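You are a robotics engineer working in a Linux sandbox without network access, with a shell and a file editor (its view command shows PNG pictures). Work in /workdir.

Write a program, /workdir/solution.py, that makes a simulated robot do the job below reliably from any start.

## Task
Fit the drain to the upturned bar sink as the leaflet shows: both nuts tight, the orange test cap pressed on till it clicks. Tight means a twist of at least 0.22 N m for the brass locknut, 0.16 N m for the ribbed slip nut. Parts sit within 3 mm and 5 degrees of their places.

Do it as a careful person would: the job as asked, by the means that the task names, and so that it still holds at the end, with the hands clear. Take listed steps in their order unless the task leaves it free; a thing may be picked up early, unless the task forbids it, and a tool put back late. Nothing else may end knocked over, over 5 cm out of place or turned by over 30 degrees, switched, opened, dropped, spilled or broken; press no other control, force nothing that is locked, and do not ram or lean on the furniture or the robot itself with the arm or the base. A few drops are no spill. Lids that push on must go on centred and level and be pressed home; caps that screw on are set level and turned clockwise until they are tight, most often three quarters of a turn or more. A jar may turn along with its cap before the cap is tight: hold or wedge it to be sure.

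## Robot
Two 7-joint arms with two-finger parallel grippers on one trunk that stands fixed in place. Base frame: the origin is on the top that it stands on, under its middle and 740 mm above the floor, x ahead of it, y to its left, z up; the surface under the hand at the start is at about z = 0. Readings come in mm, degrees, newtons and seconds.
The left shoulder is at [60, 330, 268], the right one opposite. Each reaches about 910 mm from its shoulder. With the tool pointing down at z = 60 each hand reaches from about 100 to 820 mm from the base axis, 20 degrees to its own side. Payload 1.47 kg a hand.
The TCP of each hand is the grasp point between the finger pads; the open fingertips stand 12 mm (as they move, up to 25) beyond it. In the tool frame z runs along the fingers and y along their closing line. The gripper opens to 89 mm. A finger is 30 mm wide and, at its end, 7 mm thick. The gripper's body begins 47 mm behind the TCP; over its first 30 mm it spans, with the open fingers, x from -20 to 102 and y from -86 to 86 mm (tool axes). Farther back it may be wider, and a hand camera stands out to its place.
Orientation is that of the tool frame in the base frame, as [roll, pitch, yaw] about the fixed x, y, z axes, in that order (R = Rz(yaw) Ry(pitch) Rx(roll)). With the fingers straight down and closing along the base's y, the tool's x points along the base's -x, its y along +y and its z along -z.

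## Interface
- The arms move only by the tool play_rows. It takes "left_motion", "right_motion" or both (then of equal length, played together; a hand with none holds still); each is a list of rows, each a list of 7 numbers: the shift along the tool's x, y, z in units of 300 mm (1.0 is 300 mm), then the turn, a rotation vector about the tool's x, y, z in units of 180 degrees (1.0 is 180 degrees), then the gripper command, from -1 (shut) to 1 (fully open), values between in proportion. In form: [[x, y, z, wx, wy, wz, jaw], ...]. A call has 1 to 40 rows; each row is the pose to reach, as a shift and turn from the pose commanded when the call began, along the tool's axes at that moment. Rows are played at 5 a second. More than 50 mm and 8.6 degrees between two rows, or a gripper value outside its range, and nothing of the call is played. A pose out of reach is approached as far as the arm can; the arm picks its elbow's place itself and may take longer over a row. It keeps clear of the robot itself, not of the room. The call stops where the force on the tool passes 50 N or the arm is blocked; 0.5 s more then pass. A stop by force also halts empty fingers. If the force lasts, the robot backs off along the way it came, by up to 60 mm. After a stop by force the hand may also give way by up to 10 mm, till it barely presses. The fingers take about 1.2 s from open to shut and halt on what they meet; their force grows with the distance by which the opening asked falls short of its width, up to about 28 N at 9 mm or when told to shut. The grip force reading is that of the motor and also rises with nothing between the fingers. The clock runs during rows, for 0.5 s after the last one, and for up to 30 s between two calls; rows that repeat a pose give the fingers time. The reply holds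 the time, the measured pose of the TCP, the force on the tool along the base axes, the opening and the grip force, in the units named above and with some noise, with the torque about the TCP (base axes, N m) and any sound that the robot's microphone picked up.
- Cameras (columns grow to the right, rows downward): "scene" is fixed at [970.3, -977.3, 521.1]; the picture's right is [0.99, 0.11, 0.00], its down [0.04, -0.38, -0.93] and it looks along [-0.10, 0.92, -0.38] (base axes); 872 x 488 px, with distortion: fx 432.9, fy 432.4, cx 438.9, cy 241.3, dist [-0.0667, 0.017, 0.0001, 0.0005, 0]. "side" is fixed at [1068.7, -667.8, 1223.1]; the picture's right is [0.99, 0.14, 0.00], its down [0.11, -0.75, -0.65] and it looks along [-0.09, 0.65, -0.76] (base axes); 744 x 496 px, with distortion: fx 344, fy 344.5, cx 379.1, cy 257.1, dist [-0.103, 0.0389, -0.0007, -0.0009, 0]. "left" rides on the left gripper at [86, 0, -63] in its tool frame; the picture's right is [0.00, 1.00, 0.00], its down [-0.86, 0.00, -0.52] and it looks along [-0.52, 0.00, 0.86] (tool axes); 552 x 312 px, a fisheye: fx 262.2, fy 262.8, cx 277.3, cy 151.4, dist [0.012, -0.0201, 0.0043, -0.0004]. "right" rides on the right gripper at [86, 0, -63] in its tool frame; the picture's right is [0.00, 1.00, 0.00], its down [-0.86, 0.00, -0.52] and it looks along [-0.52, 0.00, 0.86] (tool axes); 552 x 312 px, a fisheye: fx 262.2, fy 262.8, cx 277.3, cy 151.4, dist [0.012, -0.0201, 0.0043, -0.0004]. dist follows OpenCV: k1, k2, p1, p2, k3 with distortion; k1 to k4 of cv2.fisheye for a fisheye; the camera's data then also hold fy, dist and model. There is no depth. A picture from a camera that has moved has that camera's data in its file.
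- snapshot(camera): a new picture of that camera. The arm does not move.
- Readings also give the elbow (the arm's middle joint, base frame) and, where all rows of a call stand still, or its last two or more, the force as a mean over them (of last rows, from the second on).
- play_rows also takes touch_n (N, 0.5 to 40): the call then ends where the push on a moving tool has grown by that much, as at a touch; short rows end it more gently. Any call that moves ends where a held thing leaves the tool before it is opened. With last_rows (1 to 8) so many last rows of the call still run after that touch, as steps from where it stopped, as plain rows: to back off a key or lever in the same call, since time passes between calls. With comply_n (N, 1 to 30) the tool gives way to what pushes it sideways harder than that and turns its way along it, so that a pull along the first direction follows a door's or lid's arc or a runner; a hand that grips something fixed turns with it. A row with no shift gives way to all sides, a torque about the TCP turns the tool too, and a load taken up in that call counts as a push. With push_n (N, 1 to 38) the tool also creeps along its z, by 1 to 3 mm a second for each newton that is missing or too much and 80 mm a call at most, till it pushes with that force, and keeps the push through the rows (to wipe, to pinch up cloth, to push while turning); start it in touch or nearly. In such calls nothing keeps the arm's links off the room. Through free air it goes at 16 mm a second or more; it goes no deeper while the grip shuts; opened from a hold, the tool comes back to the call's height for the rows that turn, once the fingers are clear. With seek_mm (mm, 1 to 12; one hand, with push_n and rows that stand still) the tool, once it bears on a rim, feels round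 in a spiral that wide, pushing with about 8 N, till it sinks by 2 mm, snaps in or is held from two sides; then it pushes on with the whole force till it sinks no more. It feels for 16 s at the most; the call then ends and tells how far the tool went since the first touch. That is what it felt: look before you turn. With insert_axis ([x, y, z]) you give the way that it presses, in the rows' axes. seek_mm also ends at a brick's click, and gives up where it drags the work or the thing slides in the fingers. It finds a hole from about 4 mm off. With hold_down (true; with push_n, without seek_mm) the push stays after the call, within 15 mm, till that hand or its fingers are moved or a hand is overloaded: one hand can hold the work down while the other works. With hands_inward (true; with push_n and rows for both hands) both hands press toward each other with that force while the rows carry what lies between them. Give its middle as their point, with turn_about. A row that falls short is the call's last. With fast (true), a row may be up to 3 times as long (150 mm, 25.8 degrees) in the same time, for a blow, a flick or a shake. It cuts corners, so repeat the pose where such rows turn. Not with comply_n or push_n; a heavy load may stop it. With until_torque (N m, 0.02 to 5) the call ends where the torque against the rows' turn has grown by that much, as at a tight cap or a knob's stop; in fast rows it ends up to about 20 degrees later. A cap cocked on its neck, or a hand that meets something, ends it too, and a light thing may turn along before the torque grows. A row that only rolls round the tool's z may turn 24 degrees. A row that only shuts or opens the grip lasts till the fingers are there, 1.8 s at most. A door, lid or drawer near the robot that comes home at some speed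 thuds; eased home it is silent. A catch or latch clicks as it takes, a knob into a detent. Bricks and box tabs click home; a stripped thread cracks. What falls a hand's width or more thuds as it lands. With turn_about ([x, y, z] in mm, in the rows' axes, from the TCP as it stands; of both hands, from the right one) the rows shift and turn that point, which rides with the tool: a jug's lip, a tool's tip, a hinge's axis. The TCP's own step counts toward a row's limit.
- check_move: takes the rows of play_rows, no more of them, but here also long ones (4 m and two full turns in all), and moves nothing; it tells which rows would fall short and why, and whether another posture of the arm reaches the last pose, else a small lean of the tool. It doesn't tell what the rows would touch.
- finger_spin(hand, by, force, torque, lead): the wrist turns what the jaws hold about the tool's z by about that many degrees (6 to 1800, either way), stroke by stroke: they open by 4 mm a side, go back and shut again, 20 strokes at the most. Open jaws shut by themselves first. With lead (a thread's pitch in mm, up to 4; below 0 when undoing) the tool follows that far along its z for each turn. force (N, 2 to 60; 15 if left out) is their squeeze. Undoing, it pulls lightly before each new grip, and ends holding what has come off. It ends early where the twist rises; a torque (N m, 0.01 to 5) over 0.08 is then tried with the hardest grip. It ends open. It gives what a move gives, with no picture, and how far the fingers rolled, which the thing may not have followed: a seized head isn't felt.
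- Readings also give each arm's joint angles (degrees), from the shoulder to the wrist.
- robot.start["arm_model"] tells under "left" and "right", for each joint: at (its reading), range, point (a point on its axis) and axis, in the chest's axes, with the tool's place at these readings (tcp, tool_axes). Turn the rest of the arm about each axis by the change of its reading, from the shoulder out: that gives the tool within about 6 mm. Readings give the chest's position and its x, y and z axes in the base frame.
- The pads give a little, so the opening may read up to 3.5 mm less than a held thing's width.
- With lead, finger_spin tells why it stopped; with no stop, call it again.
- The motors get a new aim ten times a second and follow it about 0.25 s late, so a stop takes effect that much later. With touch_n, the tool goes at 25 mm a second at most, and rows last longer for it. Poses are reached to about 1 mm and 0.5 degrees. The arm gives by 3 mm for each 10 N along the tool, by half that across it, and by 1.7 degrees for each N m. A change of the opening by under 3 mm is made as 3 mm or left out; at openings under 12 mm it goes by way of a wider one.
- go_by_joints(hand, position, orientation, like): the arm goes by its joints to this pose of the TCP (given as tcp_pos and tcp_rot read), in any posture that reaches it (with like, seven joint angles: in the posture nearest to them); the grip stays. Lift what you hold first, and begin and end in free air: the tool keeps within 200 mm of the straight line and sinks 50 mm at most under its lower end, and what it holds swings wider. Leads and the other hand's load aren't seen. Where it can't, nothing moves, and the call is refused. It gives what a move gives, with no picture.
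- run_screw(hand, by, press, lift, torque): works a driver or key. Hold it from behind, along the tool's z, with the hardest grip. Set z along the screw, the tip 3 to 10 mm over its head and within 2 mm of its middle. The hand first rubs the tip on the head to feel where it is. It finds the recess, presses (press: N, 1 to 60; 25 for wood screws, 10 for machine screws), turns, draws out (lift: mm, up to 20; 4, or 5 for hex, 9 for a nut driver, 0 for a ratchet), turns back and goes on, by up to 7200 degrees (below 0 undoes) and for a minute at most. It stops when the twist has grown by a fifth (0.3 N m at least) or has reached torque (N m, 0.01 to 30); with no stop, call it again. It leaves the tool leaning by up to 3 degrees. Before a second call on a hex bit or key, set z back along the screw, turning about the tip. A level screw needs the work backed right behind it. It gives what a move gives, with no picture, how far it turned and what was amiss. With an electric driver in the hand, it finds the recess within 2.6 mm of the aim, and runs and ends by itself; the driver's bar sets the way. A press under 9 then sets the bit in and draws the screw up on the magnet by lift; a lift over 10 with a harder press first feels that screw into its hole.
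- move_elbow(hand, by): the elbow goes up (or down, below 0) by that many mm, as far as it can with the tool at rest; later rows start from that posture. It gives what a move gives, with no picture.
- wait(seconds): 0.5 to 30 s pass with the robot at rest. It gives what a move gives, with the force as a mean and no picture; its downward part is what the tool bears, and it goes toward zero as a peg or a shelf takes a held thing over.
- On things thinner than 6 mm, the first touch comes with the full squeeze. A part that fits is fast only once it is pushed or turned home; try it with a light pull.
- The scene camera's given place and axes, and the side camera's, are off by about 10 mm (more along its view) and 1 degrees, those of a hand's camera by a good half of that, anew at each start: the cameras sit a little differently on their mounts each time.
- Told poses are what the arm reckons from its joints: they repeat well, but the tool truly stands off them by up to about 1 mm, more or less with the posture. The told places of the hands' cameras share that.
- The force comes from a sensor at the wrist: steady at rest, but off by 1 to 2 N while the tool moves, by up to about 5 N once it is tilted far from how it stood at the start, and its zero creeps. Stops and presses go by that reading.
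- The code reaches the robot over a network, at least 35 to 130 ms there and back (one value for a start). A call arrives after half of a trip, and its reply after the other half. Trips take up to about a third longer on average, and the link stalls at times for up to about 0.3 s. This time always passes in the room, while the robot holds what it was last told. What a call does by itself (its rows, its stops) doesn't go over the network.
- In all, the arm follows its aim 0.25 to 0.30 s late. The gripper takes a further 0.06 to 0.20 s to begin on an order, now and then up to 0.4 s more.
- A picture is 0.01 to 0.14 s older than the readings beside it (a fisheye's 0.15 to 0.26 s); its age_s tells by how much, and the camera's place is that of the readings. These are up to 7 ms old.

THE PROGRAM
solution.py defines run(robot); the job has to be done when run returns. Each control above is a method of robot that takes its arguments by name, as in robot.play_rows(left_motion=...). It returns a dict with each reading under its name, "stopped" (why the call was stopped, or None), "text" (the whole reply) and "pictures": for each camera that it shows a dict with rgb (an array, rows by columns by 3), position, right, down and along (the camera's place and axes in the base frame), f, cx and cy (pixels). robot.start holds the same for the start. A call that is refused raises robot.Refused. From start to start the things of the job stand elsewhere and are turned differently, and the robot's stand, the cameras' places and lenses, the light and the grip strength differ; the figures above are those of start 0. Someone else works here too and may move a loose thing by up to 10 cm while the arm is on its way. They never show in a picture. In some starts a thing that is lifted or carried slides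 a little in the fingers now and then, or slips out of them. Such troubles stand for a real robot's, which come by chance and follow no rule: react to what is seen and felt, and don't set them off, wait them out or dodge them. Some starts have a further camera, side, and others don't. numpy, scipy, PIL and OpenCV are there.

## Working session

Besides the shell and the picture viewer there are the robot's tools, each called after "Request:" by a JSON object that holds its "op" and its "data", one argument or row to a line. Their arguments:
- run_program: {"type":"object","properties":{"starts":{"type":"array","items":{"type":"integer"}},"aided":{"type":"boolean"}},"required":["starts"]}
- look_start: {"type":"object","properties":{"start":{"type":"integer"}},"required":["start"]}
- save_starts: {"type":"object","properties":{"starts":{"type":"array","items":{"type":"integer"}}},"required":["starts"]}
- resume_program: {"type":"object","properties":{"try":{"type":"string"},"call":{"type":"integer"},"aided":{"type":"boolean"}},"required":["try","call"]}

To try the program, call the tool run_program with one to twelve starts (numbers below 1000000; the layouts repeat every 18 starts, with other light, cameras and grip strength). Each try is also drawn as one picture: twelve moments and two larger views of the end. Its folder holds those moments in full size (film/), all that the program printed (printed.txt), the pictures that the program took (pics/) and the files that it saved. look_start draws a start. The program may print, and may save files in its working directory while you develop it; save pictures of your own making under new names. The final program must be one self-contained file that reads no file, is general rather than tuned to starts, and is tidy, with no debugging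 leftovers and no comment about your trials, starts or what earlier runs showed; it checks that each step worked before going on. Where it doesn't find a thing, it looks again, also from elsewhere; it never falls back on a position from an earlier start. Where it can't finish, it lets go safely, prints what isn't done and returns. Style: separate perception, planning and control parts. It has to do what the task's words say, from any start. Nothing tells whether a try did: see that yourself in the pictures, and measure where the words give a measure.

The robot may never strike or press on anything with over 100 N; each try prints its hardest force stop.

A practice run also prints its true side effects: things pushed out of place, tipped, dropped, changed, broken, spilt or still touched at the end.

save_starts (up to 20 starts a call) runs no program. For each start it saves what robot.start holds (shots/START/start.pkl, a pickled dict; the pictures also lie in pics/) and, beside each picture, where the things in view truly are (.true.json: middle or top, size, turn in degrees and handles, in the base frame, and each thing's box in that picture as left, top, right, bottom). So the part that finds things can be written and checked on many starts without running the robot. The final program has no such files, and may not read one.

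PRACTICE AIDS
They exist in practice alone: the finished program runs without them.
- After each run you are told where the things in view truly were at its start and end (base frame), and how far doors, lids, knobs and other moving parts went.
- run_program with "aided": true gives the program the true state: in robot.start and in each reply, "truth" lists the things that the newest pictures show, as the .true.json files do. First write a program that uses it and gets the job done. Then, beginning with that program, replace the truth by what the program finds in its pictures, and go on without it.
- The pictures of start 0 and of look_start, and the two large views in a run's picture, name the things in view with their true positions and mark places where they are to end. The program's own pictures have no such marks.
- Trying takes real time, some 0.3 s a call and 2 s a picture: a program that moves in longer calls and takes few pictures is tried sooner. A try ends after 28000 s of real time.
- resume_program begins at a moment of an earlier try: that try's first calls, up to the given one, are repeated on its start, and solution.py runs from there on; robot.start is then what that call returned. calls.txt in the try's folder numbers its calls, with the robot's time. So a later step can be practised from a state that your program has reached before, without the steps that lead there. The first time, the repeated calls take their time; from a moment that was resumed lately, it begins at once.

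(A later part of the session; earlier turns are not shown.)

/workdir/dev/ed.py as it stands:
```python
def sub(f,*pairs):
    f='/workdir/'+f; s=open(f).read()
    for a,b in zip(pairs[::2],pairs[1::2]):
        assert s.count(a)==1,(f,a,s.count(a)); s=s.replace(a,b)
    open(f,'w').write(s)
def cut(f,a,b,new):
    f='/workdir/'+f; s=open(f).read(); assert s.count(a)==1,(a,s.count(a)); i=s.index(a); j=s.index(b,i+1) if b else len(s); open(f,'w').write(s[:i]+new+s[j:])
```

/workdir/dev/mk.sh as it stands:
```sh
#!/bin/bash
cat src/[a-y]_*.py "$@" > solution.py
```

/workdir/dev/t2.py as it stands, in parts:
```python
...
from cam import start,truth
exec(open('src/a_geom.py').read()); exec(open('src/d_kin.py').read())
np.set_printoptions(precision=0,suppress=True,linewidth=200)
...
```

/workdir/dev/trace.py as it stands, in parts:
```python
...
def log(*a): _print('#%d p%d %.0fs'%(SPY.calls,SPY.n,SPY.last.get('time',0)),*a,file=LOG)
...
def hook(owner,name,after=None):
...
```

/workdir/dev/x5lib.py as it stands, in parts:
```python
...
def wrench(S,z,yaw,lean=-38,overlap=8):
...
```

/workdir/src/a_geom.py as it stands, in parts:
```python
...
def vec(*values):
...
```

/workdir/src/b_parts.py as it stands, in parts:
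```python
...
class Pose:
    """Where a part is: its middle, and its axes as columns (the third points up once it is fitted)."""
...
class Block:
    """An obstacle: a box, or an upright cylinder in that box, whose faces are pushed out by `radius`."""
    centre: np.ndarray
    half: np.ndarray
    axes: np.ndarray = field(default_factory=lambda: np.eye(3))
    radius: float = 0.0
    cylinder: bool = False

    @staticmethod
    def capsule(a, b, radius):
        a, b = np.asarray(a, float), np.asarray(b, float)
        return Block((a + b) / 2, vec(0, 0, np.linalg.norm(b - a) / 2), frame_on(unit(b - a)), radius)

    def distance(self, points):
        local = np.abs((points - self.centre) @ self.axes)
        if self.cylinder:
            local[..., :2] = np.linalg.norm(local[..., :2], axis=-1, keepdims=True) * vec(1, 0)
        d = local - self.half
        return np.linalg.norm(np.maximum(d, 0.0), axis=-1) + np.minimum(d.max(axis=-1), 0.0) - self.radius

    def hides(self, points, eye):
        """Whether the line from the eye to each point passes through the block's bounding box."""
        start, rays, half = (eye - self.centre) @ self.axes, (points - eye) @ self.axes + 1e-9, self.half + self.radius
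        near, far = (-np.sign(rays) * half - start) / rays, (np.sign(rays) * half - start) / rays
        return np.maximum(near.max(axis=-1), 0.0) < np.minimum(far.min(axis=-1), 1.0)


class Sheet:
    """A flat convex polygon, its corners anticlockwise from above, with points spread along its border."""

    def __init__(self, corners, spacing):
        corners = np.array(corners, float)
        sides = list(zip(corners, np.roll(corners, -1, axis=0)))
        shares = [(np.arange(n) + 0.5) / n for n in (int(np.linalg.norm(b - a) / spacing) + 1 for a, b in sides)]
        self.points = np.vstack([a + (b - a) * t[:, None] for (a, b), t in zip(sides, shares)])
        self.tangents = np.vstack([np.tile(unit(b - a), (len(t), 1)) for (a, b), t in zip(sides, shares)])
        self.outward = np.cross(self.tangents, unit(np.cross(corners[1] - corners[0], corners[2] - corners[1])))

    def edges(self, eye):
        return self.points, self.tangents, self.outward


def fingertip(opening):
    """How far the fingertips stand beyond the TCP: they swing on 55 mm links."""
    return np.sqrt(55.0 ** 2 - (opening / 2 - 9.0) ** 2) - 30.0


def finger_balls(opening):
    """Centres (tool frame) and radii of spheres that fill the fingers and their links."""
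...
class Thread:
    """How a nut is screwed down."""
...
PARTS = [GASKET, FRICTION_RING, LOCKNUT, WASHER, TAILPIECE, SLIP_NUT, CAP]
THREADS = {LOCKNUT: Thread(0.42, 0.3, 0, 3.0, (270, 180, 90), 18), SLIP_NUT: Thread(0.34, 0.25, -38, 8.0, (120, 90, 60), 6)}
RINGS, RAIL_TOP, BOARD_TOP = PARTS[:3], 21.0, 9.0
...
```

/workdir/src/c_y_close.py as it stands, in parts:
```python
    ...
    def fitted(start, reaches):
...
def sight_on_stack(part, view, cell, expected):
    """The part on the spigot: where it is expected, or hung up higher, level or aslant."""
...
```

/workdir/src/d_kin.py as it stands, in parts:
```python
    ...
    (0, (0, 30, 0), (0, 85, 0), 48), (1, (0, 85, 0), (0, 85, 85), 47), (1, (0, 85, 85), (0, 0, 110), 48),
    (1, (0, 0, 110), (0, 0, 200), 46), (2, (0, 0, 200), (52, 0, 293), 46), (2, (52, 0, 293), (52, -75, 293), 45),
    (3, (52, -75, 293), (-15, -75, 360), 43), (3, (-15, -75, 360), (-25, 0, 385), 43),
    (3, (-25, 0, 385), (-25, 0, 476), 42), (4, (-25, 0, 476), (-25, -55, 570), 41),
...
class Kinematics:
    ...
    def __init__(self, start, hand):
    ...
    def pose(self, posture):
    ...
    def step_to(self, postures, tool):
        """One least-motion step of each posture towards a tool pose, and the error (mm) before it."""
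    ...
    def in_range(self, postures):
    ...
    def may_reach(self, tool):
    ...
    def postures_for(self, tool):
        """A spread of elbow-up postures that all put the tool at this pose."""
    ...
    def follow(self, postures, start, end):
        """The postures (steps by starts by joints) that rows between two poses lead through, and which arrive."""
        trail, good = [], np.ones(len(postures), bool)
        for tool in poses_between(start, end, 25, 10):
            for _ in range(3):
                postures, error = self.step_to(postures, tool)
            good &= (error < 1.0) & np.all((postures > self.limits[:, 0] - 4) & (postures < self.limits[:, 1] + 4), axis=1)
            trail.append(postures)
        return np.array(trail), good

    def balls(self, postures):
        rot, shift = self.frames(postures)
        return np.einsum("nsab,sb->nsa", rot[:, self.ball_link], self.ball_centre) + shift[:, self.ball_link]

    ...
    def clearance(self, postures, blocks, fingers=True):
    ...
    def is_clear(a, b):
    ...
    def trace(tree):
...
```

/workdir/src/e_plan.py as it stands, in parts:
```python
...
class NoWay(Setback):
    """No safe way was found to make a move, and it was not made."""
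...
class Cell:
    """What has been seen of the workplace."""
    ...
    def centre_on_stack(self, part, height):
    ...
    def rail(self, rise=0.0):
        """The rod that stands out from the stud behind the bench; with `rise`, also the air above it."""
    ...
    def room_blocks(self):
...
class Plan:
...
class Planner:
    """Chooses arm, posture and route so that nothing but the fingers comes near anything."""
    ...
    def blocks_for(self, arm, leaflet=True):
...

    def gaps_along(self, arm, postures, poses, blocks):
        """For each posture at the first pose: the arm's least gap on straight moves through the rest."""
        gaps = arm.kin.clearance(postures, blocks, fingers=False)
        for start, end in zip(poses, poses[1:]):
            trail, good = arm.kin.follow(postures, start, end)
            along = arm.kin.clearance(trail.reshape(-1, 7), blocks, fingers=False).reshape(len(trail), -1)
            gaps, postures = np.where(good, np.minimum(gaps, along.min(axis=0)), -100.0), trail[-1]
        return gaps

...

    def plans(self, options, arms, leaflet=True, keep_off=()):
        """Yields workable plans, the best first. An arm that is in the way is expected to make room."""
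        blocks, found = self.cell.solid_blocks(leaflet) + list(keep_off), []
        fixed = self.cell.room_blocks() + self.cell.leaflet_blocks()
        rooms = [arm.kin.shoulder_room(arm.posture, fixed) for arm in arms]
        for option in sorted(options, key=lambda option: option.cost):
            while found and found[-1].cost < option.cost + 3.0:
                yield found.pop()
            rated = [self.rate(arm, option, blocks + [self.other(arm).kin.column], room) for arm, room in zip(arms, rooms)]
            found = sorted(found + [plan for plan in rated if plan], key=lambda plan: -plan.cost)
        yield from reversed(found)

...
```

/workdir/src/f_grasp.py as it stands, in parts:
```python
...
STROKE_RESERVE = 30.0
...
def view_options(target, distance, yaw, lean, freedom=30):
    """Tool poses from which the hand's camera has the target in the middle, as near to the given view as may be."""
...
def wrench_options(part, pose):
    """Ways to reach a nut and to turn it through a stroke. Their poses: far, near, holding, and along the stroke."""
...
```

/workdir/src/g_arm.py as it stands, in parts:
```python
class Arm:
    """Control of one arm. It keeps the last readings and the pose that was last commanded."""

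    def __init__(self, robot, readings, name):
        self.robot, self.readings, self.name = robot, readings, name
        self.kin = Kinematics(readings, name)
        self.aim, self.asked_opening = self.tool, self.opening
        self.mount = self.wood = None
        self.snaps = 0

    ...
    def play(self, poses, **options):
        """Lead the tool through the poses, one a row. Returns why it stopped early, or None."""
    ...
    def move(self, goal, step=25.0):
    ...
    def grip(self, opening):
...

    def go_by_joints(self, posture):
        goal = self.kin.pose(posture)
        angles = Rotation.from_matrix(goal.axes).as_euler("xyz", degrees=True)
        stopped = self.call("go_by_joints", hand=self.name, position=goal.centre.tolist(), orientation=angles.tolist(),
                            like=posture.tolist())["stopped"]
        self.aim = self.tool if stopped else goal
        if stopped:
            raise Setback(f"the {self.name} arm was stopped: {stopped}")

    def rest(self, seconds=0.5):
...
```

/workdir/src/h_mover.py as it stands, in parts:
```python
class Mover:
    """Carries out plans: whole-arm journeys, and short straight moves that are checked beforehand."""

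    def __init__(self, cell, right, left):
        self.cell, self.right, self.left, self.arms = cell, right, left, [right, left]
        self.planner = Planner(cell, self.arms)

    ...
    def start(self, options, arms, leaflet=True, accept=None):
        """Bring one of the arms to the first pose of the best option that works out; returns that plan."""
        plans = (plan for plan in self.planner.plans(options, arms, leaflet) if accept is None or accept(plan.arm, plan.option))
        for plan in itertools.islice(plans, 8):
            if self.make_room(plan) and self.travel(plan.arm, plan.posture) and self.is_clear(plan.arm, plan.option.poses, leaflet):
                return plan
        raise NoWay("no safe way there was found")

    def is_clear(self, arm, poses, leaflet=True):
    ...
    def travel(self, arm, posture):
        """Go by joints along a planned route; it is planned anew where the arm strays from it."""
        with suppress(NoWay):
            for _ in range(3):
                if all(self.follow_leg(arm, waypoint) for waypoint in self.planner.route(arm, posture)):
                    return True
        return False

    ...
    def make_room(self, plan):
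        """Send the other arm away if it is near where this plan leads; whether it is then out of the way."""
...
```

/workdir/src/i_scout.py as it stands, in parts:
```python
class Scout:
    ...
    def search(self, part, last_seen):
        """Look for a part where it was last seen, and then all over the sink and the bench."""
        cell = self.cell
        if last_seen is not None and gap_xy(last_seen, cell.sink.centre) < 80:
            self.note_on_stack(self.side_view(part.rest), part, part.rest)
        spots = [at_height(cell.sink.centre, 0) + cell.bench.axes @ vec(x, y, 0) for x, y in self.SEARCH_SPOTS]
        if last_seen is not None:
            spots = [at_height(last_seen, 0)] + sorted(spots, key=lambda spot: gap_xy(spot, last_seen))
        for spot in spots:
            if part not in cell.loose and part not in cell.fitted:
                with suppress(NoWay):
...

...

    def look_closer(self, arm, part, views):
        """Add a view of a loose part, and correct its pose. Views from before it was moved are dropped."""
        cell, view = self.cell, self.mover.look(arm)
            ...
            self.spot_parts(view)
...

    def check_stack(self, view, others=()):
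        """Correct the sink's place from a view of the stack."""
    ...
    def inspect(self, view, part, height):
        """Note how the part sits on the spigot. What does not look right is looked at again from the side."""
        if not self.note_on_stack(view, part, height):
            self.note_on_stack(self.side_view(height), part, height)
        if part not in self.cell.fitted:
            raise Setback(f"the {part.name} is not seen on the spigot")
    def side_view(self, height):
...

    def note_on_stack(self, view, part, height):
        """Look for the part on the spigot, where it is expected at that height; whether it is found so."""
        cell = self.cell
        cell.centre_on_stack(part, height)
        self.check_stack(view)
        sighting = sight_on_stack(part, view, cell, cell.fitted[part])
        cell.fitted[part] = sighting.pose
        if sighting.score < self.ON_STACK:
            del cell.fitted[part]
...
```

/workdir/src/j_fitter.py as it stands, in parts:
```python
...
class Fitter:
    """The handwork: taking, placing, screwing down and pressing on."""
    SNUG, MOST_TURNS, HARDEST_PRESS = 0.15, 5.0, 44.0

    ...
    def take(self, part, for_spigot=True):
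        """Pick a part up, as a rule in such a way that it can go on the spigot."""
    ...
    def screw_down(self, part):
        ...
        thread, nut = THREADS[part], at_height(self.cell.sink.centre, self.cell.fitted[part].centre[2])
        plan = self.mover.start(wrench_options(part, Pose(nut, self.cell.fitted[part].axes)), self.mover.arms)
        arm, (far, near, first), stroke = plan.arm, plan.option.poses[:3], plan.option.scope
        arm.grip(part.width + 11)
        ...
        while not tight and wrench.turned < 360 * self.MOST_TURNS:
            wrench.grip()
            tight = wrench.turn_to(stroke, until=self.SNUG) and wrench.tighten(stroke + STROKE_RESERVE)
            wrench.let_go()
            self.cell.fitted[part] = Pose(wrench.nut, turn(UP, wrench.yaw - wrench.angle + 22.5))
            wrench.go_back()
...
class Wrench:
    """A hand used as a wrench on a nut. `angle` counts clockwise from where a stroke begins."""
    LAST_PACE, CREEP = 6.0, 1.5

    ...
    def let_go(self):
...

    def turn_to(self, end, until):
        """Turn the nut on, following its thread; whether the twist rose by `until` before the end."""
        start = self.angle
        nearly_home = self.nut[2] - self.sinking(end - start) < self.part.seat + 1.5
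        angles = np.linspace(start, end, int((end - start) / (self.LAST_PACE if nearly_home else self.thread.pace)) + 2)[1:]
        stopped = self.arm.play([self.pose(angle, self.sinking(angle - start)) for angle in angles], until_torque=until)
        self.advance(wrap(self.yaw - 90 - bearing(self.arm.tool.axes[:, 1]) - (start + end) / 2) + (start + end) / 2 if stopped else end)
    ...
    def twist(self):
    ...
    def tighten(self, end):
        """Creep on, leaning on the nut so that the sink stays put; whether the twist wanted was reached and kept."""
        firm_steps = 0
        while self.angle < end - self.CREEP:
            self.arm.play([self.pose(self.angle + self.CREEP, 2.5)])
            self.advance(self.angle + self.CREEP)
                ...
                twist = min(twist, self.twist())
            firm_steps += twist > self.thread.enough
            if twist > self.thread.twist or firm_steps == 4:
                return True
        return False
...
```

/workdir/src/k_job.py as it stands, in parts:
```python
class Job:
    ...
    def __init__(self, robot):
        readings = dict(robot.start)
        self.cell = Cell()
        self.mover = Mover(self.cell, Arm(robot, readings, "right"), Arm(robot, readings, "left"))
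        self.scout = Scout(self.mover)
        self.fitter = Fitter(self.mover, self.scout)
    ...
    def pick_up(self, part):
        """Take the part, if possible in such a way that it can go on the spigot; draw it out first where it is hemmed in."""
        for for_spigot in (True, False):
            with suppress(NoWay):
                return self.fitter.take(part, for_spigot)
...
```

```bash
cd /workdir; cp -r src dev/bak/src_ctx11a; cat > /tmp/e1.py <<'EOF'
exec(open('/workdir/dev/ed.py').read())
# --- wrench
sub('src/j_fitter.py',
'''            wrench.grip()
            tight = wrench.turn_to(stroke, until=self.SNUG) and wrench.tighten(stroke + STROKE_RESERVE)
            wrench.let_go()
''','''            tight = wrench.stroke(stroke)
''',
'''    SNUG, MOST_TURNS, HARDEST_PRESS = 0.15, 5.0, 44.0''','''    MOST_TURNS, HARDEST_PRESS = 5.0, 44.0''',
'''    LAST_PACE, CREEP = 6.0, 1.5''','''    LAST_PACE, CREEP, SNUG = 6.0, 1.5, 0.15''',
'''        plan = self.mover.start(wrench_options(part, Pose(nut, self.cell.fitted[part].axes)), self.mover.arms)
''','''        plan = self.mover.start_right_handed(wrench_options(part, Pose(nut, self.cell.fitted[part].axes)))
''',
'''    def turn_to(self, end, until):
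        """Turn the nut on, following its thread; whether the twist rose by `until` before the end."""
''','''    def stroke(self, end):
        """Turn the nut through a stroke and let go of it; whether it has proved tight."""
        self.grip()
        while self.angle < end - self.CREEP and self.turn_to(end):
            self.grip_anew()
            if self.tighten(end + STROKE_RESERVE) and self.twist_released() > self.thread.enough:
                return True
            self.grip_anew()
        self.let_go()
        return False

    def grip_anew(self):
        self.let_go()
        self.arm.move(self.pose(self.angle))
        self.grip()

    def twist_released(self):
        """Let go; the twist that thereby falls away is the nut's own, whatever the sensor's zero has done."""
        gripped = self.steady_twist()
        self.let_go()
        return gripped - self.steady_twist()

    def steady_twist(self):
        twists = []
        for _ in range(3):
            self.arm.rest()
            twists.append(self.twist())
        return np.mean(twists)

    def turn_to(self, end):
        """Turn the nut on, following its thread; whether it became snug before the end."""
''',
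'''for angle in angles], until_torque=until)''','''for angle in angles], until_torque=self.SNUG)''',
'''        firm_steps = 0
        while self.angle < end - self.CREEP:
''','''        firm_steps = slack_steps = 0
        while self.angle < end - self.CREEP and slack_steps < 7:
''',
'''            firm_steps += twist > self.thread.enough
''','''            firm_steps += twist > self.thread.enough
            slack_steps += twist < self.SNUG
''')
sub('src/b_parts.py','Thread(0.42, 0.3, 0','Thread(0.42, 0.28, 0','Thread(0.34, 0.25, -38','Thread(0.34, 0.215, -38')
# --- inspect
sub('src/i_scout.py',
'''        if not self.note_on_stack(view, part, height):
            self.note_on_stack(self.side_view(height), part, height)
''','''        first = self.sight_fitted(view, part, height)
        if not self.note_fitted(first, part, height):
            second = self.sight_fitted(self.side_view(height), part, height)
            self.note_fitted(second if second.score > first.score - 0.1 else first, part, height)
''',
'''            self.note_on_stack(self.side_view(part.rest), part, part.rest)
''','''            self.note_fitted(self.sight_fitted(self.side_view(part.rest), part, part.rest), part, part.rest)
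''',
'''    def note_on_stack(self, view, part, height):
        """Look for the part on the spigot, where it is expected at that height; whether it is found so."""
        cell = self.cell
        cell.centre_on_stack(part, height)
        self.check_stack(view)
        sighting = sight_on_stack(part, view, cell, cell.fitted[part])
        cell.fitted[part] = sighting.pose
''','''    def sight_fitted(self, view, part, height):
        """Look for the part on the spigot, where it is expected at that height."""
        self.cell.centre_on_stack(part, height)
        self.check_stack(view)
        return sight_on_stack(part, view, self.cell, self.cell.fitted[part])

    def note_fitted(self, sighting, part, height):
        """Take over a sighting on the spigot; whether it shows the part resting well at that height."""
        cell = self.cell
        cell.fitted[part] = sighting.pose
''',
'''    def look_closer(self, arm, part, views):
''','''    def examine(self, part):
        """Correct the pose of a loose part from close views of two of its sides."""
        views = []
        for yaw in (0, 90):
            options = view_options(self.cell.loose[part].centre, 210, yaw, 12, 180)
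            self.look_closer(self.mover.start(options, self.mover.arms).arm, part, views)

    def look_closer(self, arm, part, views):
''')
sub('src/k_job.py',
'''        for for_spigot in (True, False):
''','''        with suppress(NoWay):
            return self.fitter.take(part)
        self.scout.examine(part)
        for for_spigot in (True, False):
''',
'''        readings = dict(robot.start)
        self.cell = Cell()
        self.mover = Mover(self.cell, Arm(robot, readings, "right"), Arm(robot, readings, "left"))
''','''        self.cell = Cell()
        self.mover = Mover(robot, self.cell)
''')
# --- rod
sub('src/d_kin.py',
'''    (1, (0, 0, 110), (0, 0, 200), 46), (2, (0, 0, 200), (52, 0, 293), 46), (2, (52, 0, 293), (52, -75, 293), 45),
''','''    (1, (0, 0, 110), (0, 0, 200), 46), (2, (0, 0, 200), (52, 0, 293), 46), (2, (5, 45, 282), (5, 45, 288), 51),
    (2, (52, 0, 293), (52, -75, 293), 45),
''',
'''    def balls(self, postures):
''','''    def trail(self, postures, poses):
        """The same for straight moves from the first of the poses through the others, the starts included."""
        trail, good = postures[None], np.ones(len(postures), bool)
        for start, end in zip(poses, poses[1:]):
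            more, arrived = self.follow(trail[-1], start, end)
            trail, good = np.concatenate([trail, more]), good & arrived
        return trail, good

    def least_gaps(self, trail, blocks):
        return self.clearance(trail.reshape(-1, 7), blocks, fingers=False).reshape(len(trail), -1).min(axis=0)

    def swings(self, posture, way, step=9.0, count=6):
        """The posture and those that the elbow swings through, one way or the other, with the tool at rest."""
        tool, postures, direction = self.pose(posture), [posture], vec(way, 0, -way, 0, 0, 0, 0)
        for _ in range(count):
            moved = postures[-1][None] + step * direction / np.abs(direction).max()
            for _ in range(4):
                moved = self.step_to(moved, tool)[0]
            direction = moved[0] - postures[-1]
            postures.append(moved[0])
        return np.array(postures)

    def balls(self, postures):
''')
cut('src/e_plan.py','    def gaps_along(self','    def plans(self','''    @staticmethod
    def gaps_along(arm, postures, poses, blocks):
        """For each posture at the first pose: the arm's least gap on straight moves through the rest."""
        trail, good = arm.kin.trail(postures, poses)
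        return np.where(good, arm.kin.least_gaps(trail, blocks), -100.0)

    def rate(self, arm, option, blocks, in_room):
        """The best posture for an option, as a plan, or None."""
        kin, other = arm.kin, self.other(arm)
        if not all(kin.may_reach(pose) for pose in option.poses):
            return None
        postures = kin.postures_for(option.poses[0])
        if len(postures):
            postures = postures[(kin.clearance(postures, blocks) > self.SAFE_GAP) & in_room(postures)]
        if not len(postures):
            return None
        trail, good = kin.trail(postures, option.poses)
        gaps = kin.least_gaps(trail, blocks)
        good &= gaps > self.SAFE_GAP
        if not good.any():
            return None
        postures, trail, gaps = postures[good], trail[:, good], gaps[good]
        ways = np.linspace(arm.posture, postures, 10)[1:-1]
        way_gaps = kin.clearance(ways.reshape(-1, 7), blocks).reshape(len(ways), -1).min(axis=0)
        costs = (option.cost + 0.6 * np.maximum(self.GOOD_GAP - gaps, 0) + np.clip(15 - way_gaps, 0, 30)
                 + 1.2 * np.maximum(self.GOOD_GAP - kin.least_gaps(trail, self.cell.room_blocks()), 0)
                 + np.clip(30 - kin.least_gaps(trail, other.kin.blocks(other.posture)[:11]), 0, 60)
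                 + 0.1 * np.maximum(50 - postures[:, 3], 0) + 0.03 * np.abs(postures[:, 4])
                 + np.abs(postures - arm.posture) @ vec(0.03, 0.03, 0.02, 0.0, 0.02, 0.0, 0.01))
        return Plan(costs.min(), arm, postures[np.argmin(costs)], option)

    def elbow_swing(self, arm, poses):
        """Postures that take the elbow away, with the tool at rest, where straight moves would bring it near the rod."""
        kin, rod, blocks, poses = arm.kin, [self.cell.rail()], self.blocks_for(arm), [arm.tool, *poses]
        now = self.gaps_along(arm, arm.posture[None], poses, rod)[0]
        if now > self.SAFE_GAP + 4 or now == -100.0:
            return []
        best, least = (now + 4, []), min(self.SAFE_GAP, self.gaps_along(arm, arm.posture[None], poses, blocks)[0] - 1)
        for way in (-1, 1):
            swing = kin.swings(arm.posture, way)
            free = np.logical_and.accumulate((kin.clearance(swing, blocks, fingers=False) > least) & kin.in_range(swing))
            free &= self.gaps_along(arm, swing, poses, blocks) > least
            gains = np.where(free, np.minimum(self.gaps_along(arm, swing, poses, rod), 32) - np.arange(len(swing)), -100.0)
            best = max(best, (gains.max(), swing[1:np.argmax(gains) + 1]), key=lambda found: found[0])
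        return best[1]

''')
sub('src/g_arm.py',
'''    def __init__(self, robot, readings, name):
        self.robot, self.readings, self.name = robot, readings, name
''','''    def __init__(self, robot, readings, name, prepare):
        self.robot, self.readings, self.name = robot, readings, name
        self.prepare = prepare  # is told of each straight move beforehand
''',
'''        for _ in range(3):
            stopped = self.play(poses_between''','''        self.prepare(self, [goal])
        for _ in range(3):
            stopped = self.play(poses_between''',
'''    def go_by_joints(self, posture):
        goal = self.kin.pose(posture)
''','''    def go_by_joints(self, posture, goal=None):
        goal = goal or self.kin.pose(posture)
''')
sub('src/h_mover.py',
'''    def __init__(self, cell, right, left):
        self.cell, self.right, self.left, self.arms = cell, right, left, [right, left]
''','''    def __init__(self, robot, cell):
        readings = dict(robot.start)
        self.cell, self.arms = cell, [Arm(robot, readings, name, self.mind_the_rod) for name in ("right", "left")]
        self.right, self.left = self.arms
''',
'''            if self.make_room(plan) and self.travel(plan.arm, plan.posture) and self.is_clear(plan.arm, plan.option.poses, leaflet):
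                return plan
        raise NoWay("no safe way there was found")
''','''            if self.make_room(plan) and self.travel(plan.arm, plan.posture):
                self.mind_the_rod(plan.arm, plan.option.poses)
                if self.is_clear(plan.arm, plan.option.poses, leaflet):
                    return plan
        raise NoWay("no safe way there was found")

    def start_right_handed(self, options):
        """The same for long work, which is left to the arm by the rod only where the other cannot do it."""
        with suppress(NoWay):
            return self.start(options, [self.right])
        return self.start(options, [self.left])

    def mind_the_rod(self, arm, poses):
        """The arm picks its elbow's place itself and may have let it creep towards the rod: swing it back."""
        if arm is self.left and self.cell.unhooked:
            with suppress(NoWay):
                for posture in self.planner.elbow_swing(arm, poses):
                    arm.go_by_joints(posture, arm.aim)
''')
EOF
python /tmp/e1.py; cat dev/trace.py; cat dev/v.py; cat dev/drops.py; cat dev/res.py; cat dev/sum.py
```

```text
# ---- development tracing (not part of the final file)
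import pickle,time,builtins,traceback,sys
np.set_printoptions(precision=1,suppress=True,linewidth=250)
NAMES={GASKET:'rubber gasket',FRICTION_RING:'friction ring',LOCKNUT:'brass locknut',WASHER:'tailpiece washer',TAILPIECE:'flanged tailpiece',SLIP_NUT:'ribbed slip nut',CAP:'test cap'}
CALLS=open('calls.pkl','wb'); LOG=open('log.txt','w',buffering=1); _print=print
class Spy:
    def __init__(s,robot): s.r=robot; s.Refused=robot.Refused; s.start=robot.start; s.last=dict(robot.start); s.n=0; s.calls=0; s.T={t['name']:t for t in robot.start.get('truth',[])}; s.job=None
    def __getattr__(s,name):
        def f(**k):
            s.calls+=1
            try: r=getattr(s.r,name)(**k)
            except s.Refused as e: log('   REFUSED',name,str(e)[:300]); raise
            s.last.update(r); s.T.update({t['name']:t for t in r.get('truth',[]) or []})
            pickle.dump((s.calls,name,k,{a:b for a,b in r.items() if a not in('pictures','truth')}),CALLS); CALLS.flush()
            if name=='snapshot':
                s.n+=1; cam=k['camera']; a=getattr(s.job.mover,cam,None); tag='/'.join(x.name for x in traceback.extract_stack()[-6:-3])
                pickle.dump({'pic':r['pictures'][cam],'tag':tag[-28:],'mount':a and a.mount,'state':dump_state(s.job),'read':{a:b for a,b in s.last.items() if a!='pictures'}},open(f'p_{s.n:03d}_{cam}.pkl','wb'))
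            else:
                ex=[l[:150] for l in r['text'].split('\n') if not l.startswith(('left_','right_','chest','time','taken')) and 'joints allow' not in l and 'so far' not in l and 'as much as was asked' not in l and 'amount asked' not in l]
                if r.get('stopped') and 'touch_n' not in k and 'until_torque' not in k: log('   stopped',name,r['stopped'])
                if ex:
                    log('   text',name,ex)
                    if any('leant' in e or 'struck' in e for e in ex): _print('CONTACT',s.calls,ex)
            return r
        return f
def dump_state(j):
    c=j.cell; P=lambda p:p and (p.centre,p.axes); g=j.fitter.grasp
    return dict(bench=P(c.bench),leaflet=P(c.leaflet),sink=P(c.sink),board=P(c.board),loose={PARTS.index(k):P(v) for k,v in c.loose.items()},fitted={PARTS.index(k):P(v) for k,v in c.fitted.items()},grasp=g and (PARTS.index(g.part),P(g.held)))
def log(*a): _print('#%d p%d %.0fs'%(SPY.calls,SPY.n,SPY.last.get('time',0)),*a,file=LOG)
def print(*a):
    log('>>',*a)
    if not str(a[0]).startswith('Fitted'): _print('#%d'%SPY.calls,*a)
def show(x):
    if isinstance(x,Pose): return '%s t%.1f y%.0f'%(x.centre,x.tilt,bearing(x.axes[:,0]))
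    if isinstance(x,Sighting): return '%s s=%.2f'%(show(x.pose),x.score)
    if isinstance(x,Plan): return '%s c%.0f/%.0f q%s %s'%(x.arm.name,x.cost,x.option.cost,x.posture.round().astype(int),show(x.option.poses[-1]))
    if isinstance(x,Option): return 'opt c%.0f %s'%(x.cost,show(x.poses[-1]))
    if isinstance(x,(Part,Arm)): return x.name
    if isinstance(x,(tuple,list)): return '('+', '.join(show(y) for y in x[:3])+')'
    if isinstance(x,(float,np.floating)): return '%.2f'%x
    if isinstance(x,(View,Cell)): return ''
    return str(x)
def true(part,r=None):
    t=SPY.T.get(NAMES.get(part,part)); return '| err %s t%s y%s'%(r.pose.centre-vec(*t['centre'])-(70*UP if 'sink' in t['name'] else 0),t['tilt'],t['yaw']) if t else ''
def hook(owner,name,after=None):
    f=owner[name] if isinstance(owner,dict) else getattr(owner,name)
    def g(*a,**k):
        t=time.process_time(); r=f(*a,**k); t=time.process_time()-t
        log(name,after(r,*a) if after else show(r),'[%.0fs]'%t if t>3 else ''); return r
    owner.__setitem__(name,g) if isinstance(owner,dict) else setattr(owner,name,g)
def st(a): return '%s %s F%s w%.1f'%(a.name,a.tool.centre,a.force,a.opening)
G=globals()
for n in ('find_sink','find_leaflet','find_bench','calibrate','rail_bearing','find_board','leaflet_shift'): hook(G,n)
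hook(G,'sight_stack',lambda r,*a:show(r)+true('upturned bar sink',r))
hook(G,'sight_again',lambda r,p,*a:p.name+' '+show(r)+true(p,r)); hook(G,'sight_on_stack',lambda r,p,*a:p.name+' '+show(r)+true(p,r))
hook(G,'sight_held',lambda r,p,v,h:'%s from %s ax%.1f to %s ax%.1f'%(p.name,h.centre,57*h.axis[0],show(r),57*r.pose.axis[0])+(' | err %s t%s'%(r.pose.centre-v.tool.local(vec(*SPY.T[NAMES[p]]['centre'])),SPY.T[NAMES[p]]['tilt']) if NAMES[p] in SPY.T else ''))
hook(Mover,'pinch_leaflet',lambda r,m,s:st(m.right)); hook(Mover,'slide_leaflet',lambda r,m,s:st(m.right)); hook(Mover,'start'); hook(Mover,'park',lambda r,m,a,*k:'%s %s'%(r,a.name)); hook(Fitter,'nearby_grasp')
hook(G,'sight_on_sink',lambda r,p,*a:show(sorted(r,key=lambda s:-s.score))); hook(Scout,'note_loose',lambda r,s,*a:' '.join('%s%s%.0f'%(p.name[-4:],q.centre.round().astype(int),q.tilt) for p,q in s.cell.loose.items()))
hook(Scout,'look_closer',lambda r,s,a,p,v:show(s.cell.loose[p]))
hook(Arm,'feel',lambda r,a,g,*k:'%s %s short %.1f'%(r,st(a),np.linalg.norm(g.centre-a.tool.centre)))
hook(Wrench,'grip',lambda r,w:st(w.arm)+' idle %.2f'%w.idle)
hook(Wrench,'advance',lambda r,w,a:'%.0f turned %.0f z%.1f tw %.2f F%s'%(a,w.turned,w.nut[2],w.arm.twist_about(w.nut)-w.idle,w.arm.force))
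hook(Fitter,'press_cap'); hook(Fitter,'drag_out'); hook(Wrench,'set_on_thread',lambda r,w:show(w.nut[2])); hook(Fitter,'screw_down'); hook(Fitter,'tamp'); hook(Fitter,'lower'); hook(Wrench,'twist'); hook(Wrench,'tighten')
def run(robot):
    global SPY
    SPY=Spy(robot); job=SPY.job=Job(SPY); t=time.time()
    try: job.run()
    finally: _print('done %d/7, %d pictures, cpu %.0fs, wall %.0fs'%(len(job.done),SPY.n,time.process_time(),time.time()-t))
exec(open('/workdir/dev/lib.py').read())
NAMES={GASKET:'rubber gasket',FRICTION_RING:'friction ring',LOCKNUT:'brass locknut',WASHER:'tailpiece washer',TAILPIECE:'flanged tailpiece',SLIP_NUT:'ribbed slip nut',CAP:'test cap'}
WOOD={}
def pic(run,i):
    f=glob.glob(f'/workdir/runs/{run if "_" in run else run+"*"}/p_{int(i):03d}_*.pkl')[0]; v=load(f); d=pickle.load(open(f,'rb'))
    if d.get('mount') is not None: v.remount(d['mount'])
    s=d['state']; P=lambda p:p and Pose(*p); c=Cell(P(s['bench']),P(s['leaflet']),P(s['sink']),P(s.get('board')),{PARTS[k]:P(p) for k,p in s['loose'].items()},{PARTS[k]:P(p) for k,p in s['fitted'].items()})
    g=sorted(glob.glob(f.rsplit('/',1)[0]+'/p_*'+f[-9:]))
    if d.get('mount') is not None: v.wood=WOOD.setdefault(g[0],None) if WOOD.get(g[0]) is not None else WOOD.__setitem__(g[0],load(g[2*('right' in f)]).wood) or WOOD[g[0]]
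    v.cell=c; v.held=s['grasp'] and (PARTS[s['grasp'][0]],P(s['grasp'][1])); v.mount=d.get('mount'); return v
def tpose(v,part):
    t=v.truth[NAMES[part]]; return Pose(vec(*t['centre']),turn(UP,t['yaw'])@turn((t['tilt'],0,0)))
class Dummy:
    class Refused(Exception): pass
def job_at(run,i):
    v=pic(run,i); r=Dummy(); r.start=v.read; j=Job(r); c=j.cell; c.__dict__.update(v.cell.__dict__); c.unhooked=True
    c.rail_passed=j.mover.left.kin.clearance(j.mover.left.posture[None],[c.rail(300.0)])[0]>20; return j,v

# ---- practice only: let go of parts on the way, to rehearse the recovery
DROPS={FRICTION_RING:1,WASHER:4}
_place=Fitter.place
def place(f):
    g=f.grasp; cell=f.cell
    if DROPS.get(g.part,0)>0:
        DROPS[g.part]-=1; rng=np.random.default_rng(int(abs(cell.sink.centre[0])*1000)+SPY.calls)
        away=unit(at_height(g.origin.centre-cell.sink.centre,0)); d=rng.choice([45,70,95,125,140,160,220] if g.part is WASHER else [150,160])
        spot=at_height(cell.sink.centre+turn(UP,rng.uniform(-25,25))@away*d,rng.uniform(185,235) if d<170 else 130)
        f.mover.start([Option(0.0,[tool_holding(g.held,spot,y)]) for y in range(0,360,30)],[g.arm])
        g.arm.grip(g.part.width+12); g.arm.rest(2.0); g.arm.grip(0.0); f.mover.look(g.arm)
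        t=SPY.T.get(NAMES[g.part]); print('DROPPED',g.part.name,'at',d,spot,'->',t and (t['centre'],t['tilt']),'sink',cell.sink.centre)
        f.check_grip()
    return _place(f)
Fitter.place=place
PARTS_ALL=list(PARTS)
_fit=Job.fit
def fit_(j,part):
    if PARTS.index(part)>PARTS.index(WASHER): return
    return _fit(j,part)
Job.fit=fit_
# res.py RUN PIC body.py : solution.py that restores the job's state as it was at picture PIC; prints the call to resume at
import sys,glob,pickle,re,base64
run,n,body=sys.argv[1],int(sys.argv[2]),sys.argv[3]
fs=sorted(glob.glob(f'/workdir/runs/{run}/p_*.pkl'))[:n]; mounts={}
for f in fs:
    d=pickle.load(open(f,'rb')); mounts[f.split('_')[-1][:-4]]=d['mount']
keep={k:d['read'][k] for k in ('arm_model','chest position','chest axes')}
calls=[l.split()[0] for l in open(f'/workdir/runs/{run}/calls.txt') if 'snapshot' in l]
src=''.join(open(f).read() for f in sorted(glob.glob('/workdir/src/[a-y]_*.py')))+open('/workdir/dev/trace.py').read()
src+='\nSAVED=pickle.loads(__import__("base64").b64decode(%r))\n'%base64.b64encode(pickle.dumps((keep,mounts,d['state'],d['read'].get('truth',[]))))+'''
def restore(robot):
    keep,mounts,s,truth=SAVED; robot.start.update(keep); global SPY
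    SPY=Spy(robot); SPY.T={**{t['name']:t for t in truth},**SPY.T}; job=SPY.job=Job(SPY); c=job.cell; P=lambda p:p and Pose(*p)
    c.bench,c.leaflet,c.sink,c.board=(P(s[k]) for k in ('bench','leaflet','sink','board')); c.loose={PARTS[k]:P(p) for k,p in s['loose'].items()}; c.fitted={PARTS[k]:P(p) for k,p in s['fitted'].items()}
    c.unhooked=True; c.rail_passed=job.mover.left.kin.clearance(job.mover.left.posture[None],[c.rail(300.0)])[0]>20
    for a in job.mover.arms: a.mount=mounts.get(a.name)
    a=getattr(job.mover,%r)
    if s['grasp']: p=PARTS[s['grasp'][0]]; job.fitter.grasp=Grasp(p,a,P(s['grasp'][1]),a.tool,a.opening); a.asked_opening=0.0
    return job,a
def tr(p):
    t=SPY.T[NAMES.get(p,p)]; return '%%s t%%s y%%s'%%(t['centre'],t['tilt'],t['yaw'])
def run(robot): go(*restore(robot))
'''%fs[-1].split('_')[-1][:-4]+open(body).read()
open('/workdir/solution.py','w').write(src); print('call',calls[n-1])
# compact summary of logs: sum.py 026 [027 ...]
import sys,glob,re,os
for d in [d for a in sys.argv[1:] for d in sorted(glob.glob('/workdir/runs/'+a+'*'))]:
    print('==',os.path.basename(d)); probes=0; tw=[]; notes=[]; low={}
    for l in open(d+'/log.txt'):
        l=l.strip(); w=l.split(); head=' '.join(w[:2]); k=w[3]
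        if k=='start': probes=0
        if k=='feel': probes+=1
        if k=='lower' and (probes>1 or w[4]!='True'): notes.append('%s:probes%d'%(w[1],probes))
        if k=='tamp': notes.append(w[1]+':tamp')
        if k=='twist': tw.append(w[4])
        if k=='advance': turned=w[6]
        if k=='tighten': notes.append('T%s(%s)%s'%(turned,' '.join(x.replace('0.','.') for x in tw[-7:]),'' if w[4]=='True' else 'no')); tw=[]
        if k in('text','stopped','REFUSED') and 'snap' not in l or k=='>>' and 'Fitted' not in l: print('  ',l[:220])
        m=re.search(r's=([\d.]+)',l)
        if m: low[k]=min(low.get(k,9),float(m[1]))
        m=re.search(r'err \[([^\]]*)\]',l)
        if m:
            e=[float(x) for x in m[1].split()]
            if max(abs(e[0]),abs(e[1]))>1.9 or abs(e[2])>2.2: print('  ',re.sub(r' +',' ',l)[:170])
        m=re.search(r'\[(\d+)s\]',l)
        if m and int(m[1])>12: notes.append('%s:%s cpu%s'%(w[1],k,m[1]))
    print('  ',' '.join(notes),'| min',' '.join('%s %.2f'%(k[6:],v) for k,v in low.items()),'| end',' '.join(w[:3]))
```

```bash
cd /workdir; cat > /tmp/e2.py <<'EOF'
exec(open('/workdir/dev/ed.py').read())
sub('dev/trace.py',"def run(robot):",'''hook(Wrench,'twist_released'); hook(Scout,'examine')
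_swing=Planner.elbow_swing
def swing(pl,arm,poses):
    r=_swing(pl,arm,poses)
    if len(r): log('swing',len(r),arm.posture.round(),'->',r[-1].round(),'gap',pl.gaps_along(arm,np.array([arm.posture,r[-1]]),[arm.tool,*poses],[pl.cell.rail()]))
    return r
Planner.elbow_swing=swing
def run(robot):''',
"                if r.get('stopped') and","""                j=s.job
                if j and j.cell.unhooked and (k.get('hand')=='left' or 'left_motion' in k):
                    g=j.mover.left.kin.clearance(np.array([r['left_joint angles']],float),[j.cell.rail()])[0]
                    if g<14: log('rodgap %.0f'%g,name,np.round(r['left_joint angles']))
                if r.get('stopped') and""")
sub('dev/sum.py',"        if k=='twist':","""        if k=='twist_released': notes.append('rel'+w[4])
        if k in('swing','examine'): notes.append(w[1]+':'+k)
        if k=='rodgap': low['sight_rod']=min(low.get('sight_rod',99),float(w[4]))
        if k=='twist':""","' '.join(x.replace('0.','.') for x in tw[-7:]),'' if w[4]=='True' else 'no')); tw=[]","' '.join(x.replace('0.','.') for x in tw[-3:]),'' if w[4]=='True' else 'no')); tw=[]")
EOF
python /tmp/e2.py; dev/mk.sh dev/trace.py; cat dev/fake.py | head -60; grep -h "CONTACT" runs/037_start95/printed.txt runs/037_start103/printed.txt | cut -c1-200 | head
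```

```text
# kinematic stand-in: runs the job's planning with true poses, no pictures
exec(open('/workdir/dev/lib.py').read()); exec(open('/workdir/dev/aid2.py').read())
import traceback
class FakeRobot:
    class Refused(Exception): pass
    def __init__(s,st):
        s.start=st; s.K={h:Kinematics(st,h) for h in('left','right')}; s.q={h:vec(*st[h+'_joint angles']) for h in s.K}; s.w={h:88.8 for h in s.K}; s.n=0; s.width=0; s.twist=0
    def reply(s,stopped=None):
        s.n+=1; r={'stopped':stopped,'text':'heard: snap'}
        for h,k in s.K.items():
            p=k.pose(s.q[h]); r.update({h+'_tcp_pos':p.centre,h+'_tcp_rot':Rotation.from_matrix(p.axes).as_euler('xyz',degrees=True),h+'_joint angles':s.q[h],h+'_width':s.w[h],h+'_ft_force':[0,0,0],h+'_wrist_torque':[0,0,0]})
        return r
    def wait(s,**k): return s.reply()
    def go_by_joints(s,hand,like,**k): s.q[hand]=vec(*like); return s.reply()
    def play_rows(s,**k):
        h='left' if 'left_motion' in k else 'right'; K=s.K[h]; p0=K.pose(s.q[h]); last=np.zeros(6)
        for row in k[h+'_motion']:
            row=vec(*row); g=p0.nudged(np.concatenate([row[:3]*300,row[3:6]*180]),p0.axes); q=s.q[h][None]
            for _ in range(6): q,e=K.step_to(q,g)
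            if e[0]>1: print('   UNREACHED'); return s.reply('reach')
            s.q[h]=q[0]; s.w[h]=max((row[6]+1)*44.4,s.width if row[6]<-0.99 else 0)
        return s.reply()
LYING={}
def sim(s,verbose=False,lying=None):
    st=start(s); T=truth(s); tc=true_cell(T,s); rob=FakeRobot(st); job=Job(rob); cell=job.cell; t0=time.time(); G=globals()
    if tc.loose[TAILPIECE].tilt>60 and lying is not None: tc.loose[TAILPIECE]=Pose(tc.loose[TAILPIECE].centre,turn(UP,lying)@turn((92,0,0)))
    Mover.look=lambda m,a:type('V',(),{'tool':a.tool,'wood':0})
    def survey(sc):
        for target,yaw in sc.OVERVIEWS[:2]: sc.view_of([sc.mover.right],vec(*target),640,yaw,31,15)
        cell.sink,cell.leaflet=tc.sink,tc.leaflet; sc.calibrate(sc.mover.right); cell.bench=tc.bench; cell.loose=dict(tc.loose)
    Scout.survey=survey; G['calibrate']=lambda v,sk:(np.zeros(6),sk); G['agreement']=lambda *a:1; rob.width=3
    Scout.spot_parts=lambda *a:None; Scout.check_stack=lambda *a:None; Scout.inspect=lambda sc,v,p,h:cell.fitted.__setitem__(p,Pose(at_height(cell.sink.centre,h))); Fitter.check_held=Fitter.check_grip=lambda *a:None
    def lc(sc,a,p,v): v.append(0); rob.width=p.width
    Scout.look_closer=lc; G['rail_bearing']=lambda v,p:T['rubber gasket']['yaw']; G['fit']=lambda sh,p,*a:p
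    Wrench.tighten=lambda *a:True
    def tt(w,end,until): O['tt'](w,end,until); return w.turned>200
    Wrench.turn_to=tt
    def sd(f,p): rob.width=p.width; return O['sd'](f,p)
    Fitter.screw_down=sd; Job.MOST_SETBACKS=0; out=[]
    def stt(m,o,arms,**k):
        t=time.time(); who=traceback.extract_stack()[-2].name
        try: p=O['st'](m,o,arms,**k)
        except Setback: print('  FAIL in',who,len(o),len(list(m.planner.plans(o,arms,k.get('leaflet',True)))),'%.0fs'%(time.time()-t),[a.posture.round() for a in m.arms]); G['LAST']=(m,o,arms,k); raise
        out.append('%s:%s%.0f/%.0f%s'%(who[:2],p.arm.name[0].upper(),p.cost,p.option.cost,'(%.0fs)'%(time.time()-t) if time.time()-t>5 else ''))
        if verbose: print(who,p.arm.name,'%.0f/%.0f'%(p.cost,p.option.cost),p.posture.round().astype(int),'lean %.0f yaw %.0f'%(180-p.option.poses[-1].tilt,bearing(p.option.poses[0].axes[:,0])),p.option.scope,'%.1fs'%(time.time()-t),rob.n)
        return p
    Mover.start=stt; G['print']=lambda *a,**k:None if str(a[0]).startswith('Fitted') else builtins.print(*a,**k)
    job.run(); print(s,len(job.done),'calls',rob.n,'%.0fs'%(time.time()-t0),' '.join(out[6:])); return job
import builtins
O={'tt':Wrench.turn_to,'sd':Fitter.screw_down,'st':Mover.start}
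if __name__=='__main__':
    for a in sys.argv[1:]:
        if a!='-v': sim(int(a.split(':')[0]),'-v' in sys.argv,float(a.split(':')[1]) if ':' in a else None); sys.stdout.flush()
CONTACT 328 ['the left upper arm leant on something, up to 49 N', 'stopped in row 4 (left hand): the arm was blocked (upper arm on something outside); the commanded pose is now the measured one']
CONTACT 412 ['the left upper arm leant on something, up to 51 N', 'stopped in row 2 (left hand): the arm was blocked (upper arm on something outside); the commanded pose is now the measured one']
```

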